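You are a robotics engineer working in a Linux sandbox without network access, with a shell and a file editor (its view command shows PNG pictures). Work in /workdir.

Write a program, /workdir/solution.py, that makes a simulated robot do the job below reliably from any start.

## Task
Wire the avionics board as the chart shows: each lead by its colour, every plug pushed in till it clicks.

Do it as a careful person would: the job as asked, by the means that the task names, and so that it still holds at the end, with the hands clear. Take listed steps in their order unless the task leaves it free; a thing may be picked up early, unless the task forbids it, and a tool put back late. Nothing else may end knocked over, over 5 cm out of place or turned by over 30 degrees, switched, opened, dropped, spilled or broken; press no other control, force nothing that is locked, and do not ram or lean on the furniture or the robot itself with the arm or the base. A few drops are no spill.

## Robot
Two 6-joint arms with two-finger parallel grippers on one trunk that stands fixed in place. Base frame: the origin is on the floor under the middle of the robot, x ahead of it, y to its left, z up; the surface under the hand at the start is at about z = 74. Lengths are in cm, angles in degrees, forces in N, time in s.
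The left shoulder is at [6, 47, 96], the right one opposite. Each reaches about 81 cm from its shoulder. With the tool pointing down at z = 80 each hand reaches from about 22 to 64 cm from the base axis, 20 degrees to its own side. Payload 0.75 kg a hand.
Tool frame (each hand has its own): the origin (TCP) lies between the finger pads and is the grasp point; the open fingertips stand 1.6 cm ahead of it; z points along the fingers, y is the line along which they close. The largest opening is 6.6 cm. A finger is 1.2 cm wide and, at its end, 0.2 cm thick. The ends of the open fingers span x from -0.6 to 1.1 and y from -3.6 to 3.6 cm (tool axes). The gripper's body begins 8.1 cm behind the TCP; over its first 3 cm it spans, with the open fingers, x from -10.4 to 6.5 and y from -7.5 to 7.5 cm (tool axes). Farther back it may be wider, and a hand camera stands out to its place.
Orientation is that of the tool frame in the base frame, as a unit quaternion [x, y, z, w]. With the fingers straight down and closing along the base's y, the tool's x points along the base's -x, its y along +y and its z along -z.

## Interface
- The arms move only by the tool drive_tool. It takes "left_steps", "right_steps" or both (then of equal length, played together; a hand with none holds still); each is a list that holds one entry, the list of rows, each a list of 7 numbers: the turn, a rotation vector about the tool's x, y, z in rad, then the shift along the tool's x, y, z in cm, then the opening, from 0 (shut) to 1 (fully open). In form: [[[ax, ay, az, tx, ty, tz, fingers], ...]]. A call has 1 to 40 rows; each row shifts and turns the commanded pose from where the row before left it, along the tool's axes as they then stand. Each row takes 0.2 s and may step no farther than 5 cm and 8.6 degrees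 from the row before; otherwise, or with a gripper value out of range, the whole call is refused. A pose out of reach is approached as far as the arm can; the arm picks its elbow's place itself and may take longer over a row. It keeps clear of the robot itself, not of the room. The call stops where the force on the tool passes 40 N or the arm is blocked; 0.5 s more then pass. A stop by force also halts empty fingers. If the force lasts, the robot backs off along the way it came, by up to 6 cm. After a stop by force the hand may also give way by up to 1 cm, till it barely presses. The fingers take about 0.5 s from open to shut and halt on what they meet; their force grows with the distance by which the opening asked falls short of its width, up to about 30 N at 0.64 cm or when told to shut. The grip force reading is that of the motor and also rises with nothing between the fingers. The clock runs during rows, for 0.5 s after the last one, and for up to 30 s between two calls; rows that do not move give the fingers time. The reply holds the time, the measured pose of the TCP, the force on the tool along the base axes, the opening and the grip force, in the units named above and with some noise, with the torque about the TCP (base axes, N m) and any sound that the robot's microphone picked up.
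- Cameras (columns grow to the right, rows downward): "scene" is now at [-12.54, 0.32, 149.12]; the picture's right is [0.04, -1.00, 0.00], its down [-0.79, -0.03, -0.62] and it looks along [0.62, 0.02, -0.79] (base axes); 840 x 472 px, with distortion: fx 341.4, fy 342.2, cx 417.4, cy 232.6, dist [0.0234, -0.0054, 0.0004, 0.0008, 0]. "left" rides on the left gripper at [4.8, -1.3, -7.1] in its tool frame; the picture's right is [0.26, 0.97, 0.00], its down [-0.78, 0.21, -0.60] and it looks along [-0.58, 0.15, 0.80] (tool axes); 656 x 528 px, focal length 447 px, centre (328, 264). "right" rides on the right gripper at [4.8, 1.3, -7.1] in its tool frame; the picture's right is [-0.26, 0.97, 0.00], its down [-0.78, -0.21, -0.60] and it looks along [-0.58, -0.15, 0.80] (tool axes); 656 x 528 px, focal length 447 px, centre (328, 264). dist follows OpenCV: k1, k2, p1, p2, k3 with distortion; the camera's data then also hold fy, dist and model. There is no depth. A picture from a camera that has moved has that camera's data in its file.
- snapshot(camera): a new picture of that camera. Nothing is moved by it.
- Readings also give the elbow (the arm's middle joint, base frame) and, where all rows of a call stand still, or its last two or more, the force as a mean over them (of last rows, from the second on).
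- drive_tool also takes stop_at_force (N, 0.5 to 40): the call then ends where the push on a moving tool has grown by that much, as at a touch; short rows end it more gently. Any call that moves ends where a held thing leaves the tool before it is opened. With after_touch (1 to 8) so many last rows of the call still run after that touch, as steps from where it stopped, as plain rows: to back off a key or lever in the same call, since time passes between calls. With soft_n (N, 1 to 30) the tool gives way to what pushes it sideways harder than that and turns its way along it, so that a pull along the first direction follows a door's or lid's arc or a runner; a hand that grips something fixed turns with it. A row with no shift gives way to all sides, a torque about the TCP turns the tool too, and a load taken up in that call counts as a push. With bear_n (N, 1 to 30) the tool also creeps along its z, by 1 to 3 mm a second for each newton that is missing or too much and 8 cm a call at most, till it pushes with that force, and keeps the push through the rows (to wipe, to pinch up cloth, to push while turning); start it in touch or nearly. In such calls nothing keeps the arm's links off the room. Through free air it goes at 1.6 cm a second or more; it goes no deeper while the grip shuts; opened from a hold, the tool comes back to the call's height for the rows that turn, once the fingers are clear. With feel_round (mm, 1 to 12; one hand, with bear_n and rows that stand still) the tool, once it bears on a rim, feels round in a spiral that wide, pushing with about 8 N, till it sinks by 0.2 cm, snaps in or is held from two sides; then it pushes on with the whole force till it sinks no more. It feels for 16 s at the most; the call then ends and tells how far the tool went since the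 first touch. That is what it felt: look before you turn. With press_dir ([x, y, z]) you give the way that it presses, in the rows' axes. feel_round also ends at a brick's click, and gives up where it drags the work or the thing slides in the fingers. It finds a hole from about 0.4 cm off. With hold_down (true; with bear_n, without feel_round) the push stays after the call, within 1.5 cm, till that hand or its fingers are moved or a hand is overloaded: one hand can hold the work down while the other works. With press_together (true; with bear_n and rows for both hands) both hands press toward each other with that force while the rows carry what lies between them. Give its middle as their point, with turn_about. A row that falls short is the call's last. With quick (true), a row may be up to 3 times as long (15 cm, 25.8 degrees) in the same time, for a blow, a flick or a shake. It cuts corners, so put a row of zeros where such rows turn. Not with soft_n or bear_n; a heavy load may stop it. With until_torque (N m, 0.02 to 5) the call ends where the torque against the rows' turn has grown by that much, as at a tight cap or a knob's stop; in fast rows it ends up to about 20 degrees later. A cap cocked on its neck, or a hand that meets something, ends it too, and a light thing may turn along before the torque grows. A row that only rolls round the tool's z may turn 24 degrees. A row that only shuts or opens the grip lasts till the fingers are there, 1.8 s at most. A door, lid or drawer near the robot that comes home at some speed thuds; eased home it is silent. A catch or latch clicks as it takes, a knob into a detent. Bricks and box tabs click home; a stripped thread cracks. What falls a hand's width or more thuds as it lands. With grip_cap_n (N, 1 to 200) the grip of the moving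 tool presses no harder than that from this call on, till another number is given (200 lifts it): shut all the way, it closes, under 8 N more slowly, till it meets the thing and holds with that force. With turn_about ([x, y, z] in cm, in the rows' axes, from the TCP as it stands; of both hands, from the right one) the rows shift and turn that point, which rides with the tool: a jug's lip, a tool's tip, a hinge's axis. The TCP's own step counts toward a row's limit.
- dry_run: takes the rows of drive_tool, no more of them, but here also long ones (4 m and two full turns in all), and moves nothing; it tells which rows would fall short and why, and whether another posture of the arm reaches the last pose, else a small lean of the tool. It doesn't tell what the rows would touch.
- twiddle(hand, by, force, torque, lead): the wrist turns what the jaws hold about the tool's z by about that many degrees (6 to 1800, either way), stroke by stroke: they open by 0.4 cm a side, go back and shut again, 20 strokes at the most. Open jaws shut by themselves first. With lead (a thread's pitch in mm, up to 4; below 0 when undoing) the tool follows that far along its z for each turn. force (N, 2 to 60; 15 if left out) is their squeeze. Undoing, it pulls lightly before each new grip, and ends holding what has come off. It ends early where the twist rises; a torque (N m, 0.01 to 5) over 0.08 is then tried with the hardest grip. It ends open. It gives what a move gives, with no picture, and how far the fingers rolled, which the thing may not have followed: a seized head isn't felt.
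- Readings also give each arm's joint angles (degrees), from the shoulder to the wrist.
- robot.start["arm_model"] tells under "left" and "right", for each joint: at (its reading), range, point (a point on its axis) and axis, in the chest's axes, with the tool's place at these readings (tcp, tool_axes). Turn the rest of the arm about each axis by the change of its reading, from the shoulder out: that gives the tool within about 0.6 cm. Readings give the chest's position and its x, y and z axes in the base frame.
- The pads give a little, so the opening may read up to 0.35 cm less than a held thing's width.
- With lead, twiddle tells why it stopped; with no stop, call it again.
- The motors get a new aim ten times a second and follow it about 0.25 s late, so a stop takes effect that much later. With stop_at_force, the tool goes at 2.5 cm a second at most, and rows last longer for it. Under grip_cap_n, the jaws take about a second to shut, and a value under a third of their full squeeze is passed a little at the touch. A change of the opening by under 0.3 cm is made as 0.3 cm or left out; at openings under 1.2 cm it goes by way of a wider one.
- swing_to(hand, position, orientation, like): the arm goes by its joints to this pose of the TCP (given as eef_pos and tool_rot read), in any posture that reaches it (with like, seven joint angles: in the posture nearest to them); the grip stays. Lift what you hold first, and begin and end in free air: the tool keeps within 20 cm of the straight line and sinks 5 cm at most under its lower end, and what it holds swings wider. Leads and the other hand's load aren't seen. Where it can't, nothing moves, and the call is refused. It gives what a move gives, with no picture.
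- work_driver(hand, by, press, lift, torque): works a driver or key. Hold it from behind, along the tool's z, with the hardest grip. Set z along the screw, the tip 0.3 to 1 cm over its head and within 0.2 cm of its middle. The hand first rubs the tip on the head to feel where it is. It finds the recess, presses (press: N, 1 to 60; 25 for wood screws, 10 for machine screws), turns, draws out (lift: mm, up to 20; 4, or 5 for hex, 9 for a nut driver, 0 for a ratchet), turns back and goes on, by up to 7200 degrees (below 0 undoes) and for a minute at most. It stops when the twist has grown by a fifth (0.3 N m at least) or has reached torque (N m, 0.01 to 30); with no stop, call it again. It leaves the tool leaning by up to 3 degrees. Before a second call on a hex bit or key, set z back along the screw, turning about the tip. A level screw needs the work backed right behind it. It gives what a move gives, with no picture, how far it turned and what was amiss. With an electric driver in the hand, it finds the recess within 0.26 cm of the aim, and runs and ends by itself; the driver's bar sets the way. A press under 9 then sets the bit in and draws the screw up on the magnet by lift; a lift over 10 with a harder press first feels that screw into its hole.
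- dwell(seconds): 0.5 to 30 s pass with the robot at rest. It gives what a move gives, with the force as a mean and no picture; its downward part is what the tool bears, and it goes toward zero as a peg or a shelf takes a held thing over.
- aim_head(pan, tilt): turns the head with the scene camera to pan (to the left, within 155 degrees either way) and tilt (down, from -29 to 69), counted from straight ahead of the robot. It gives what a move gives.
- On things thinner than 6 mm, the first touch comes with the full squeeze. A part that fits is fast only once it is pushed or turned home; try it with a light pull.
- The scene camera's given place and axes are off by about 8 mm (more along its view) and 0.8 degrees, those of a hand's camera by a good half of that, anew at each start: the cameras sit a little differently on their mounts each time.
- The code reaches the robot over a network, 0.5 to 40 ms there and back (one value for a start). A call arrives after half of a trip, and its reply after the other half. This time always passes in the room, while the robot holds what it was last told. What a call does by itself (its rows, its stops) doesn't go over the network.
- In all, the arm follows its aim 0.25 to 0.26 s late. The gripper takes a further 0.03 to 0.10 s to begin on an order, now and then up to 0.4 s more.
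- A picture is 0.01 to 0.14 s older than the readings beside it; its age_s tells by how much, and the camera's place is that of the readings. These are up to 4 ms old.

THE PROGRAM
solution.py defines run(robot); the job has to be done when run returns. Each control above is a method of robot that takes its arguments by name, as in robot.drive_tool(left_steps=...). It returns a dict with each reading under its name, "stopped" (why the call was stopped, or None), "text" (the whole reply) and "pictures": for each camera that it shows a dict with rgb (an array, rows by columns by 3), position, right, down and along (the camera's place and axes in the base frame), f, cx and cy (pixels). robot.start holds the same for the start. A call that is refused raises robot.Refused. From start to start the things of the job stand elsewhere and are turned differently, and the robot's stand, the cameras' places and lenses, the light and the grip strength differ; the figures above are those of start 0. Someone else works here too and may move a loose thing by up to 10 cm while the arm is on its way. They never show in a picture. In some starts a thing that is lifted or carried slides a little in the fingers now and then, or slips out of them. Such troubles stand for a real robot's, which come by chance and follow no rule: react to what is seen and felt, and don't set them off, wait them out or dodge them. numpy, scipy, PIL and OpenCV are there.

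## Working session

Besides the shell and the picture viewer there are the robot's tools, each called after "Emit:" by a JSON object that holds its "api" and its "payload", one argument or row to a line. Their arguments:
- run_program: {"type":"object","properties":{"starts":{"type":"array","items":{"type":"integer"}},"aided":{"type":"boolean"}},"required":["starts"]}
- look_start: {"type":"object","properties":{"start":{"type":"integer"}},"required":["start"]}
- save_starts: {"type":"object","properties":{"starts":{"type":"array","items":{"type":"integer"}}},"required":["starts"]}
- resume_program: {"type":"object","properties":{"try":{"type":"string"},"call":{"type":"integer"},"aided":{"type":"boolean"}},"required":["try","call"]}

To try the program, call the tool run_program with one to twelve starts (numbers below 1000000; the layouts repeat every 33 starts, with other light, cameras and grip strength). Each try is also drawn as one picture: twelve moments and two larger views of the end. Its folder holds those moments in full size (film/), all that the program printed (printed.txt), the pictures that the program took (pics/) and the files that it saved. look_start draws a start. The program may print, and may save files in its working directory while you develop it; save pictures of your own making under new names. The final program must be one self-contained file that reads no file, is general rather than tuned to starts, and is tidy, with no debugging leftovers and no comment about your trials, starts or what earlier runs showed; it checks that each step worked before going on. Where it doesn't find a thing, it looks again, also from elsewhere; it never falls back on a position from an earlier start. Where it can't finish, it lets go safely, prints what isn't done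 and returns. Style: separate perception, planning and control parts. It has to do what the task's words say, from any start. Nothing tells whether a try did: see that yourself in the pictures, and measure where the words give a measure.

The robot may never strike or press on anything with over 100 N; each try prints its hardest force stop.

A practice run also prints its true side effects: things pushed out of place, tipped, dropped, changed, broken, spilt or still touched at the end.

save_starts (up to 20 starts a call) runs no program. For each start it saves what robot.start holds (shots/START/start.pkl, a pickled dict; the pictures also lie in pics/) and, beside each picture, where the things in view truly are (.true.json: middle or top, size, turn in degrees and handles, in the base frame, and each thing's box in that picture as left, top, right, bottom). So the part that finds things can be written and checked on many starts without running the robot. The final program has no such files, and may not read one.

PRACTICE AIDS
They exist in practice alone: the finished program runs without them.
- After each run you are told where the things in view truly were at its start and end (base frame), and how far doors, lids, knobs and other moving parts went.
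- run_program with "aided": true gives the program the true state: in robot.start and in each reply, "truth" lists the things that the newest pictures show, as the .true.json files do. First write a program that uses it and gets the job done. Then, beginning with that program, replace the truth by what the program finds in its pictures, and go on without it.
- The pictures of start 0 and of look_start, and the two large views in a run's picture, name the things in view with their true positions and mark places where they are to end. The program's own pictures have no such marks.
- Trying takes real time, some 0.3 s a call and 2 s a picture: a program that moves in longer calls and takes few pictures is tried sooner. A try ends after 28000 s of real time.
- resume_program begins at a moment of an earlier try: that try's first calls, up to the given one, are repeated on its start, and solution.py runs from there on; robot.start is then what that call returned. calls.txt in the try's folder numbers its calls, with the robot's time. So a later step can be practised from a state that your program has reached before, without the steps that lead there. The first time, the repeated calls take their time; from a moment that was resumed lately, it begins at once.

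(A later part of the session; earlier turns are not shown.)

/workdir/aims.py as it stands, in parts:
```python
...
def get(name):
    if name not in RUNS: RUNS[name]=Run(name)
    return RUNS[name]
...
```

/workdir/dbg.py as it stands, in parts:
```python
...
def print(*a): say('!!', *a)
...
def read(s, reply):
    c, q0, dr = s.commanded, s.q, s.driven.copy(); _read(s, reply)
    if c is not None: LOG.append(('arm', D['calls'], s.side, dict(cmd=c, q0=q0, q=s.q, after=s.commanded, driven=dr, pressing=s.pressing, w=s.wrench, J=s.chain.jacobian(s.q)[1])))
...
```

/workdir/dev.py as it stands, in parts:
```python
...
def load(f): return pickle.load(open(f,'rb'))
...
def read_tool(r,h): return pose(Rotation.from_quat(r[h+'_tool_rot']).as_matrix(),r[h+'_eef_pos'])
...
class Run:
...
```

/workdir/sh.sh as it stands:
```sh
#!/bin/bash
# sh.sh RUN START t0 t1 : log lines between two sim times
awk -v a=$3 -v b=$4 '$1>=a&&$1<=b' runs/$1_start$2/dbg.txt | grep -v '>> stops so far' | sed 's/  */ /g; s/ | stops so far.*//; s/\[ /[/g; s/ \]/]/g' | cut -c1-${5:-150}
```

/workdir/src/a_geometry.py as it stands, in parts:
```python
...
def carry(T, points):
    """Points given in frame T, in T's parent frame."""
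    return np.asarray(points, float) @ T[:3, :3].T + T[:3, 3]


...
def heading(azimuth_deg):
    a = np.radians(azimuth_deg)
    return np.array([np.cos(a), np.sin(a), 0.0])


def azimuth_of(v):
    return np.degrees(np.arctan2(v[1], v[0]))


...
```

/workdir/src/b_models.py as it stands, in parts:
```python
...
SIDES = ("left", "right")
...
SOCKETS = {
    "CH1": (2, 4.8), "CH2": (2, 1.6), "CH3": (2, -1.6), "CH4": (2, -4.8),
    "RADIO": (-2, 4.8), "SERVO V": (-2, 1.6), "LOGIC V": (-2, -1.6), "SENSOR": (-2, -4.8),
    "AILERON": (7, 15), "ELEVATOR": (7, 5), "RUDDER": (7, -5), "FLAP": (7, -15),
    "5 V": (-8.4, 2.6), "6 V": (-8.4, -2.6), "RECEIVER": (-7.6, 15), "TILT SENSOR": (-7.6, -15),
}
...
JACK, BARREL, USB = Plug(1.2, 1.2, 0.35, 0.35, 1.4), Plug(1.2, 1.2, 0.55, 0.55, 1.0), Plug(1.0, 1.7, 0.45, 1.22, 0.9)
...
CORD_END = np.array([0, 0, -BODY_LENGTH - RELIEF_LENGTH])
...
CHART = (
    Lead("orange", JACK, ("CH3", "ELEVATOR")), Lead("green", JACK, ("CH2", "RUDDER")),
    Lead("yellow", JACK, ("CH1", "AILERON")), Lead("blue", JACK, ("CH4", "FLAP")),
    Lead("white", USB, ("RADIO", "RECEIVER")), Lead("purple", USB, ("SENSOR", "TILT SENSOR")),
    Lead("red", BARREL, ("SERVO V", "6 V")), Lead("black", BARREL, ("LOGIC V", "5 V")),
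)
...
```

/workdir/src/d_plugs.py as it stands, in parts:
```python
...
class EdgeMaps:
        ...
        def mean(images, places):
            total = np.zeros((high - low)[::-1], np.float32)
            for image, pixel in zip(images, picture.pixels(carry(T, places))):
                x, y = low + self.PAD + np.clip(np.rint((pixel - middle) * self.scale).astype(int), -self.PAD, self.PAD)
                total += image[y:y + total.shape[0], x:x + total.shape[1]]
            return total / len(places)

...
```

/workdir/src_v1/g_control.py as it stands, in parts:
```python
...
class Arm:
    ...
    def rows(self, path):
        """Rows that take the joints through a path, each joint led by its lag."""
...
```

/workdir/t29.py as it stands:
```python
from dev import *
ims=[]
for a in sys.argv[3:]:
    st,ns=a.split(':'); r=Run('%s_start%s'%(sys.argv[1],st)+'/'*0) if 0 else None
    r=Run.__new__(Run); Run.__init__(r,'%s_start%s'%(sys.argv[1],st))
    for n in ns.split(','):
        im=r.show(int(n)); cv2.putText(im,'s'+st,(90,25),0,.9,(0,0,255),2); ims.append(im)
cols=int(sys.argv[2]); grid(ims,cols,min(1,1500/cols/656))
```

```bash
cd /workdir && ./sh.sh 016 1 225 300 190; ls runs/016_start1; sed -n 1,3p runs/016_start1/calls.txt
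```

```text
 226 c145 pic 42 mark 0.95 at [44.66 5.79 92.04] moved [0.8 0.53 -0.15] tilt 2 err [-0.23 0.49 -0.01] 4
 228 c147 pic 43 mark 0.98 at [44.55 5.81 91.94] moved [0.69 0.56 -0.25] tilt 2 err [-0.35 0.52 -0.11] 4
 230 c150 pic 44 mark 0.97 at [44.59 5.7 91.92] moved [0.04 -0.11 -0.01] tilt 2 err [-0.2 0.5 -0.03] 4
 232 c152 pic 45 mark 0.98 at [44.51 5.51 91.9] moved [-0.08 -0.19 -0.02] tilt 4 err [-0.29 0.33 0.05] 3
 236 c156 closed right 1.03 grip [0.17 0. 0.84] slant 50 az 96 
 236 c157 pic 46 mark 0.99 at [44.37 5.44 91.93] moved [0.02 -0.07 -0.06] tilt 4 err [-0.33 0.26 -0.01] 3
 236 c157 hold right True [0.26 -0.01 0.81] slant 49 gap 1.03
 236 c157 PLAN yellow
 236 c157 plan 2.1 right CH1 {'right': 'plug', 'left': 'plug'}
 236 c157 PLUG_IN yellow right CH1
 242 c160 pic 47 NO yellow expected [50.22 1.1 80.97]
 242 c160 hold right False [0.26 -0.01 0.81] slant 49 gap 1.03
 242 c160 pic 47 right sockets 0 shift [0. 0. 0.]
 242 c160 pic 47 right sockets 0 shift [0. 0. 0.]
 244 c162 pic 48 mark 0.94 at [49.88 1.15 84.37] moved [0. 0. -0.01] tilt 0 err [-0.22 0.35 0.02] 1
 244 c162 hold right True [0.27 -0. 0.82] slant 49 gap 1.03
 246 c164 settled 1 [-0.03 0.01 0.03] az 90 q [36. 56. 61. 57. 47. -90.]
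 247 c165 press [-0. -0. -6.] tip [-0.05 0.15 -0.28] F [-1. 1. 6.] gap 1.03
 248 c166 press [-0. -0. -6.] tip [-0.05 0.14 -0.38] F [-1. 0. 8.] gap 1.03
 250 c167 press [0. 0. -10.] tip [-0.03 0.13 -0.77] F [0. 1. 10.] gap 1.03
 251 c168 >> heard: snap
 251 c168 press [0. 0. -15.] tip [-0.06 0.08 -1.34] F [3. 2. 13.] gap 1.03
 256 c172 >> heard: pop | stopped in row 4 (right hand): the force on the tool passed its limit at 40 N (the readings are from after the stop); the commanded pose is now the measured one
 256 c172 !! yellow lead: a move was stopped: stopped in row 4 (right hand): the force on the tool passed its limit at 40 N (the readings are from after the stop); the commanded pose is now 
 256 c172 RECOVER yellow
 261 c175 PLUG_IN yellow left AILERON
 264 c178 pic 49 mark 0.92 at [54.87 10.88 80.82] moved [0.02 0.01 -0.02] tilt 2 err [-0.24 0.37 -0.03] 2
 264 c178 hold left True [-0.09 0. 1.1] slant 50 gap 1.03
 264 c178 pic 49 left sockets 1 shift [-0.06 0.05 -0.05]
 268 c182 settled 4 [-0.02 -0.01 -0.06] az 10 q [50. 49. 77. -67. 45. 107.]
 269 c183 press [-0. -0. -6.] tip [0.02 -0.08 -0.06] F [-4. 4. 10.] gap 1.03
 270 c184 press [-0. -0. -6.] tip [-0.02 0.01 -0.34] F [2. -3. 4.] gap 1.03
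 271 c185 press [-0. -0. -6.] tip [0.02 0.01 -0.72] F [-2. 4. 6.] gap 1.03
 272 c186 press [0. 0. -10.] tip [0.04 -0.01 -0.92] F [-5. 4. 13.] gap 1.03
 274 c187 >> heard: snap
 274 c187 press [-2. 2. -15.] tip [0.02 -0.01 -1.38] F [-2. 3. 17.] gap 1.03
 280 c191 LAY_DOWN yellow
 280 c191 RESULT yellow True
 280 c192 pic 50 scene
 290 c198 pic 53 lying ([32.5, -36.0], 177, 1.0, 0.0) ([59.7, -37.6], -5, 0.95, 0.0)
 293 c200 pic 54 lying ([32.5, -36.1], 177, 0.98, 0.0) ([59.6, -37.7], -4, 0.98, 0.0)
 293 c200 TAKE_FROM_TABLE blue right
 297 c202 pic 55 mark 0.94 at [32.64 -35.98 74.5] moved [0.17 0.13 -0.12] tilt 90 err [-0.01 0.23 -0.1] 90
 298 c204 pic 56 mark 0.94 at [32.62 -36.03 74.47] moved [-0.02 -0.05 -0.02] tilt 89 err [-0.03 0.19 -0.13] 90
calls.txt
dbg.txt
film
film.png
log.pkl
pics
printed.txt
solution.py
1 2.4 s drive_tool
2 3.5 s aim_head
3 3.5 s snapshot
```

```bash
cd /workdir && python t29.py 016 2 1:47,48,49,50 && cat > t38.py <<'E'
exec(open('dev.py').read())
R=Run('016_start1')
for e in R.log:
    if e[0]=='call' and 166<=e[1]<=175:
        r=e[3]; print(e[1],r['t'],np.array(r['right_eef_pos']),np.array(r['right_ft_force']),r['right_finger_gap'],'az %.0f'%azimuth_of(read_tool(r,'right')[:3,2]),np.array(r['left_eef_pos']))
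print(R.st['state'][:4])
E
python t38.py
```

```text
166 248.3 [50.    0.68 80.14] [-1.2  0.   7.5] 1.03 az 91 [38.6   5.78 89.53]
167 249.5 [50.02  0.67 79.75] [0.5 0.8 9.7] 1.03 az 91 [38.6   5.79 89.51]
168 250.7 [49.99  0.64 79.18] [ 2.6  1.5 12.7] 1.03 az 91 [38.62  5.79 89.48]
169 251.8 [49.98  0.65 79.19] [4.3 2.8 0.5] 1.03 az 91 [38.62  5.79 89.46]
170 253.4 [49.98  0.66 79.19] [-2.2 -1.9  1.1] 2.04 az 91 [38.61  5.79 89.44]
171 254.5 [49.93 -2.11 82.6 ] [ 5.5  4.1 -2.5] 2.04 az 92 [38.61  5.79 89.43]
172 256.0 [45.85 -6.37 82.55] [-2.2 -0.2  0. ] 2.35 az 100 [38.55  5.77 89.4 ]
173 256.7 [45.81 -6.29 82.58] [-1.8 -1.1  0.9] 2.35 az 100 [38.55  5.77 89.4 ]
174 257.9 [46.46 -8.51 86.89] [ 3.7  3.8 -2.7] 2.35 az 99 [38.55  5.76 89.41]
175 261.0 [ 30.11 -36.36 100.3 ] [2.6 1.2 0.1] 2.35 az -4 [38.56  5.76 89.41]
[48.12 -3.73 77.2   0.01]
```

View /workdir/v/m.png

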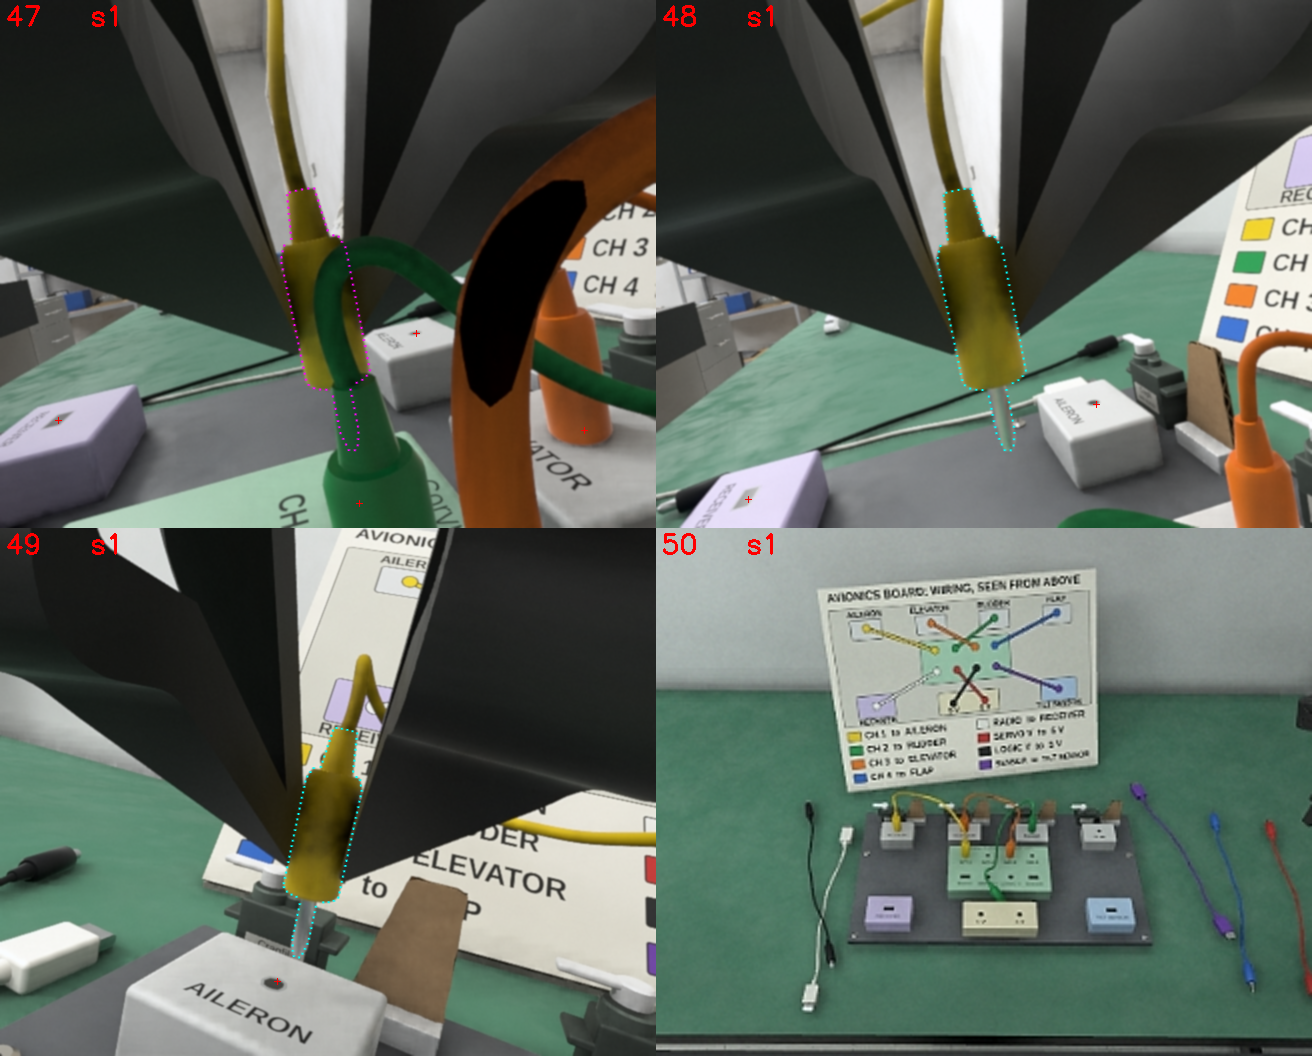

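```bash
cd /workdir && cat > t39.py <<'E'
exec(open('aims.py').read())
A=load('aims.pkl'); rows=[]
for a in A:
    R=get(a['run']); lk=R.looks[a['pic']]; f=[x for x in R.finds if x[0]==a['pic']]
    if not f or f[0][3] is None or a['off'] is None: continue
    plug=[l for l in CHART if l.colour==a['colour']][0].plug
    c=carry(f[0][3][0],(plug.tip+CORD_END)/2)
    ts=[t for t in lk['truth'] or [] if t['name']==a['colour']+' plug' and np.linalg.norm(np.array(t['centre'])-c)<1.5]
    if not ts: continue
    B=lk['board']; est=carry(B,[*SOCKETS[a['socket']],0])
    true0=np.array([min((38.3,43.3,48.3),key=lambda v:abs(v-B[0,3])),min((-4,-9,-14),key=lambda v:abs(v-B[1,3])),77.2])
    tr=true0+[*SOCKETS[a['socket']],0]
    err=(c-est-B[:3,:3]@a['off'])-(np.array(ts[0]['centre'])-tr)
    az=azimuth_of(lk['tool'][:3,2]); e=np.array([err@heading(az),err@heading(az+90),err[2]])
    kind='jack' if plug is JACK else 'barrel' if plug is BARREL else 'across' if lk['gap']<1.2 else 'wide180' if abs(az)>150 else 'wide'
    off=B[:3,:3]@a['off']
    rows.append((kind,a['side'],a['run'],e,np.array([off@heading(az),off@heading(az+90)])))
for kind in ('jack','barrel','wide','across','wide180'):
    for side in SIDES:
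        E=np.array([r[3] for r in rows if r[:2]==(kind,side)]); O=np.array([r[4] for r in rows if r[:2]==(kind,side)])
        if len(E): print(kind,side,len(E),'mean',E.mean(0),'sd',E.std(0),'corr xz %.2f'%np.corrcoef(E[:,0],E[:,2])[0,1],'off',O.mean(0),O.std(0))
E
python t39.py
```

```text
jack left 46 mean [ 0.02  0.   -0.  ] sd [0.12 0.04 0.05] corr xz -0.47 off [0.   0.02] [0.13 0.05]
jack right 48 mean [ 0.   -0.01  0.  ] sd [0.11 0.04 0.06] corr xz -0.67 off [0.04 0.  ] [0.12 0.05]
barrel left 1 mean [-0.12  0.01 -0.01] sd [0. 0. 0.] corr xz nan off [0.18 0.03] [0. 0.]
wide left 12 mean [-0.05 -0.01  0.04] sd [0.24 0.05 0.13] corr xz -0.89 off [0.1  0.06] [0.3  0.14]
wide right 16 mean [ 0.09 -0.03 -0.  ] sd [0.14 0.03 0.06] corr xz -0.43 off [ 0.01 -0.02] [0.12 0.05]
across right 13 mean [0.02 0.01 0.08] sd [0.18 0.03 0.06] corr xz -0.62 off [0.14 0.02] [0.2  0.05]
wide180 left 109 mean [ 0.1   0.05 -0.01] sd [0.15 0.05 0.1 ] corr xz -0.79 off [ 0.01 -0.47] [0.08 0.13]
numpy/lib/_function_base_impl.py:3057: RuntimeWarning: Degrees of freedom <= 0 for slice
  c = cov(x, y, rowvar, dtype=dtype)
numpy/lib/_function_base_impl.py:2914: RuntimeWarning: divide by zero encountered in divide
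  c *= np.true_divide(1, fact)
numpy/lib/_function_base_impl.py:2914: RuntimeWarning: invalid value encountered in multiply
  c *= np.true_divide(1, fact)
```

```bash
cd /workdir && cat > t40.py <<'E'
exec(open('aims.py').read())
A=load('aims.pkl'); rows=[]
for a in A:
    R=get(a['run']); lk=R.looks[a['pic']]; f=[x for x in R.finds if x[0]==a['pic']]
    if not f or f[0][3] is None or len(a['tips'])<8 or a['snap']: continue
    plug=[l for l in CHART if l.colour==a['colour']][0].plug
    c=carry(f[0][3][0],(plug.tip+CORD_END)/2)
    ts=[t for t in lk['truth'] or [] if t['name']==a['colour']+' plug' and np.linalg.norm(np.array(t['centre'])-c)<1.5]
    if not ts: continue
    B=lk['board']; est=carry(B,[*SOCKETS[a['socket']],0])
    l=[l for l in open('runs/'+a['run']+'/dbg.txt') if ' pic %d '%a['pic'] in l and 'sockets' in l][-1]
    shift=np.array(re.search(r'shift \[(.*?)\]',l).group(1).split(),float)
    ez=(c-est-shift)[2]-(ts[0]['centre'][2]-77.2)
    T=np.array(a['tips']); az=azimuth_of(lk['tool'][:3,2])
    rows.append((ez,T[0,2],T[1,2],np.median(T[:9,2]),T[:9,2].min(),T[:9,2].max(),abs(az)>150))
X=np.array(rows)
for k in (0,1):
    Y=X[X[:,6]==k]; print(len(Y),'mean',Y.mean(0),'sd',Y.std(0),'resid',(Y[:,1:6]-Y[:,:1]).mean(0),(Y[:,1:6]-Y[:,:1]).std(0))
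print(X[X[:,6]==0][:,:6])
E
python t40.py
```

```text
23 mean [ 0.05 -0.09 -0.12 -0.19 -0.25 -0.08  0.  ] sd [0.12 0.16 0.16 0.18 0.17 0.16 0.  ] resid [-0.14 -0.17 -0.24 -0.3  -0.13] [0.11 0.12 0.14 0.13 0.11]
115 mean [-0.01  0.01  0.01  0.01 -0.    0.02  1.  ] sd [0.1  0.09 0.09 0.09 0.09 0.09 0.  ] resid [0.02 0.02 0.02 0.   0.03] [0.04 0.04 0.04 0.04 0.04]
[[ 0.11 -0.17 -0.19 -0.32 -0.32 -0.17]
 [ 0.08 -0.15 -0.17 -0.19 -0.29 -0.15]
 [ 0.16 -0.13 -0.13 -0.23 -0.3  -0.13]
 [ 0.12  0.12 -0.07 -0.24 -0.3   0.12]
 [ 0.01 -0.17 -0.26 -0.3  -0.33 -0.17]
 [ 0.1   0.1   0.1  -0.23 -0.35  0.1 ]
 [ 0.08 -0.15 -0.16 -0.31 -0.36 -0.15]
 [ 0.02 -0.27 -0.3  -0.32 -0.35 -0.27]
 [ 0.06  0.05  0.06  0.05 -0.02  0.07]
 [ 0.01 -0.28 -0.33 -0.35 -0.36 -0.28]
 [ 0.06 -0.16 -0.19 -0.33 -0.36 -0.16]
 [ 0.   -0.15 -0.2  -0.33 -0.35 -0.15]
 [ 0.52  0.43  0.43  0.43  0.42  0.44]
 [ 0.01 -0.12 -0.17 -0.12 -0.21  0.  ]
 [-0.01 -0.04 -0.04 -0.04 -0.04 -0.04]
 [-0.03 -0.25 -0.3  -0.33 -0.35 -0.25]
 [-0.08 -0.2  -0.21 -0.22 -0.22 -0.2 ]
 [-0.11 -0.27 -0.28 -0.32 -0.32 -0.27]
 [-0.06 -0.   -0.    0.   -0.25 -0.  ]
 [ 0.08 -0.16 -0.19 -0.2  -0.31 -0.16]
 [ 0.01  0.02  0.01  0.01 -0.17  0.02]
 [-0.07 -0.09 -0.1  -0.23 -0.26 -0.09]
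 [ 0.07  0.   -0.03 -0.22 -0.3   0.  ]]
```

```bash
cd /workdir && ./sh.sh 016 17 455 490 140; echo; ./sh.sh 016 1 1232 1300 140 | cut -c1-120 | head -70
```

```text
 456 c324 press [-0. -0. -6.] tip [-0.02 -0.55 0.42] F [-4. -1. 16.] gap 1.6
 457 c325 press [-0. -0. -6.] tip [-0.02 -0.54 0.44] F [-5. 2. 16.] gap 1.6
 458 c326 press [-0. -0. -6.] tip [-0.01 -0.56 0.42] F [-6. 5. 17.] gap 1.6
 459 c327 press [-0. -0. -6.] tip [-0.01 -0.56 0.42] F [-6. 6. 16.] gap 1.6
 462 c331 pic 73 mark 0.86 at [41.01 1.3 80.49] moved [-0.04 0. 0.01] tilt 2 roll -0 err [-0.39 0.5 0.39] 1
 462 c331 hold left True [-0.07 -0. 1.22] slant 52 gap 1.6
 462 c331 pic 73 left sockets 1 shift [-0.1 0.03 -0.03]
 465 c335 settled 4 [0.31 0.21 0.06] az -1 q [68. 49. 80. -66. 52. 113.]
 466 c336 press [-0. -0. -6.] tip [0.32 0.22 0.23] F [-9. 16. 22.] gap 1.62
 467 c337 >> heard: snap
 467 c337 press [-0. -0. -6.] tip [0.33 0.22 -0.38] F [-5. 12. 14.] gap 1.62
 468 c338 press [0. 0. -10.] tip [0.38 0.19 -0.43] F [-8. 10. 21.] gap 1.62
 470 c339 press [-5. 7. -15.] tip [0.37 0.21 -0.47] F [-4. 5. 28.] gap 1.6
 471 c340 press [-7. 9. -20.] tip [0.35 0.21 -0.59] F [-1. 3. 29.] gap 1.62
 472 c341 press [-7. 9. -20.] tip [0.35 0.22 -0.61] F [-2. 4. 30.] gap 1.6
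 473 c342 press [-7. 9. -22.] tip [0.35 0.25 -0.77] F [-2. 6. 31.] gap 1.6
 474 c343 press [-7. 12. -22.] tip [0.35 0.21 -0.88] F [-1. -1. 38.] gap 1.6
 476 c344 >> stopped in row 3 (left hand): the force on the tool passed its limit at 42 N (the readings are from after the stop); the comman
 476 c344 press [-7. 12. -22.] tip [0.33 0.29 -0.85] F [-2. 3. 2.] gap 1.6
 476 c344 !! white lead: a push was stopped: stopped in row 3 (left hand): the force on the tool passed its limit at 42 N (the readings are 
 481 c347 LAY_DOWN white
 481 c347 RESULT white True
 481 c348 pic 74 scene
 481 c348 pic 16 lying ([33.3, -37.2], 177, np.float64(0.97), 0.0)
 481 c348 pic 17 lying ([33.2, -37.2], 177, np.float64(1.0), 0.3) ([60.6, -38.7], -3, np.float64(0.98), 0.0)
 481 c348 TAKE_FROM_TABLE purple right

 1232 c862 press [-5. 5. -15.] tip [0.13 -0.03 -0.5] F [-3. 5. 18.] gap 1.06
 1234 c863 press [-6. 6. -20.] tip [0.12 -0.04 -0.51] F [0. 0. 25.] gap 1.06
 1235 c864 press [-6. 6. -20.] tip [0.14 -0.04 -0.52] F [-1. 1. 26.] gap 1.06
 1236 c865 press [-6. 6. -22.] tip [0.16 -0.05 -0.51] F [-0. 2. 31.] gap 1.06
 1237 c866 press [-6. 6. -22.] tip [0.14 -0.05 -0.53] F [-4. 4. 24.] gap 1.06
 1238 c867 press [-7. 8. -22.] tip [0.12 -0.06 -0.55] F [-1. 3. 32.] gap 1.06
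 1240 c868 press [-7. 8. -22.] tip [0.18 -0.07 -0.52] F [1. 1. 30.] gap 1.06
 1241 c869 press [-7. 8. -26.] tip [0.2 -0.06 -0.52] F [0. 1. 36.] gap 1.06
 1242 c870 press [-7. 8. -26.] tip [0.11 -0.03 -0.52] F [-4. 4. 28.] gap 1.06
 1243 c871 press [-9. 9. -29.] tip [0.18 -0.08 -0.56] F [4. -3. 40.] gap 1.06
 1246 c873 press [0. 0. 5.] tip [0.14 0.01 -0.38] F [2. -4. -0.] gap 1.06
 1247 c874 press [0. 0. 10.] tip [0.56 -0.38 1.38] F [0. -1. 1.] gap 1.06
 1250 c878 pic 166 mark 0.96 at [46.21 -5.3 80.64] moved [0.01 0.01 0.01] tilt 1 
 1250 c878 hold left True [-0.54 0.01 0.26] slant 39 gap 1.06
 1250 c878 pic 166 left sockets 0 shift [0. 0. 0.]
 1250 c878 pic 166 left sockets 0 shift [0. 0. 0.]
 1253 c881 settled 3 [0.08 -0.03 0.] az -89 q [45. 57. 56. 38. 42. -67.]
 1254 c882 press [-0. -0. -6.] tip [0.11 -0.02 -0.24] F [-1. 1. 5.] gap 1.06
 1255 c883 press [-0. -0. -6.] tip [0.11 -0.04 -0.32] F [-2. 1. 7.] gap 1.06
 1256 c884 press [-0. -0. -6.] tip [0.1 -0.06 -0.32] F [0. 1. 8.] gap 1.06
 1257 c885 press [-0. -0. -6.] tip [0.15 -0.05 -0.48] F [-9. 10. 11.] gap 1.06
 1259 c886 press [0. 0. -10.] tip [0.16 -0.08 -0.5] F [-3. 5. 14.] gap 1.06
 1260 c887 press [-1. 2. -15.] tip [0.16 -0.08 -0.52] F [-3. 5. 22.] gap 1.06
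 1261 c888 press [-2. 3. -20.] tip [0.16 -0.08 -0.52] F [-6. 7. 25.] gap 1.06
 1262 c889 press [-6. 8. -20.] tip [0.16 -0.09 -0.52] F [-1. 1. 28.] gap 1.06
 1263 c890 press [-6. 8. -22.] tip [0.17 -0.09 -0.52] F [3. -1. 31.] gap 1.06
 1264 c891 press [-6. 8. -22.] tip [0.11 -0.08 -0.49] F [-5. 5. 26.] gap 1.06
 1266 c892 press [-9. 11. -22.] tip [0.12 -0.06 -0.53] F [-0. 1. 29.] gap 1.06
 1267 c893 press [-9. 11. -22.] tip [0.15 -0.12 -0.53] F [4. -1. 33.] gap 1.06
 1268 c894 press [-9. 11. -26.] tip [0.17 -0.09 -0.52] F [3. 0. 38.] gap 1.03
 1269 c895 press [-9. 11. -26.] tip [0.1 -0.06 -0.52] F [-2. 1. 30.] gap 1.06
 1270 c896 >> stopped in row 3 (left hand): the force on the tool passed its limit at 42 N (the readings are from after 
 1270 c896 press [-9. 11. -29.] tip [0.11 -0.02 -0.36] F [-5. 5. 0.] gap 1.06
 1270 c896 !! black lead: a push was stopped: stopped in row 3 (left hand): the force on the tool passed its limit at 42
 1272 c897 press [0. 0. 5.] tip [0.11 -0.01 -0.31] F [-1. 1. -0.] gap 1.06
 1273 c898 press [0. 0. 10.] tip [0.54 -0.6 1.33] F [6. -5. -0.] gap 1.06
 1275 c900 !! black lead: no click from LOGIC V
 1275 c900 RECOVER black
 1275 c900 PLAN black
 1275 c900 plan 3.8 left LOGIC V {'left': 'plug', 'right': 'plug'}
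 1275 c900 PLUG_IN black left LOGIC V
 1280 c903 pic 167 mark 0.96 at [46.27 -5.5 81.] moved [0. 0.01 0.] tilt 1 
 1280 c903 hold left True [-0.53 0. 0.25] slant 39 gap 1.06
 1280 c903 pic 167 left sockets 1 shift [0.01 -0.02 0.03]
 1282 c905 settled 2 [-0.03 0.01 0.] az -89 q [45. 57. 56. 38. 43. -67.]
 1283 c906 press [-0. -0. -6.] tip [0.1 0.02 -0.32] F [-2. 2. 6.] gap 1.06
 1284 c907 press [-0. -0. -6.] tip [0.1 -0. -0.42] F [-4. 3. 7.] gap 1.06
 1286 c908 press [0. 0. -10.] tip [0.12 -0.01 -0.54] F [-7. 9. 16.] gap 1.06
 1287 c909 press [-5. 6. -15.] tip [0.13 -0.02 -0.56] F [0. 1. 20.] gap 1.06
 1288 c910 press [-5. 6. -20.] tip [0.12 -0.03 -0.55] F [-4. 4. 25.] gap 1.06
 1289 c911 press [-6. 7. -20.] tip [0.13 -0.03 -0.55] F [-2. 1. 27.] gap 1.06
 1290 c912 press [-6. 7. -22.] tip [0.15 -0.04 -0.56] F [2. 1. 32.] gap 1.06
 1292 c913 press [-6. 7. -22.] tip [0.11 -0.02 -0.54] F [-4. 3. 26.] gap 1.03
 1293 c914 press [-7. 8. -22.] tip [0.14 -0. -0.56] F [-3. 4. 29.] gap 1.06
 1294 c915 press [-7. 9. -22.] tip [0.14 -0.04 -0.53] F [2. 1. 33.] gap 1.06
 1295 c916 press [-7. 9. -26.] tip [0.17 -0.04 -0.54] F [2. 0. 38.] gap 1.03
 1296 c917 press [-7. 9. -26.] tip [0.09 -0.02 -0.54] F [-3. 2. 28.] gap 1.03
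 1297 c918 >> stopped in row 3 (left hand): the force on the tool passed its limit at 43 N (the readings are from after 
 1297 c918 press [-7. 9. -29.] tip [0.09 0.02 -0.38] F [-6. 5. 0.] gap 1.06
 1297 c918 !! black lead: a push was stopped: stopped in row 3 (left hand): the force on the tool passed its limit at 43
 1299 c919 press [0. 0. 5.] tip [0.12 0.02 -0.13] F [-1. 3. -0.] gap 1.06
 1300 c920 press [0. 0. 10.] tip [0.61 -0.43 1.37] F [1. -2. 0.] gap 1.06
```

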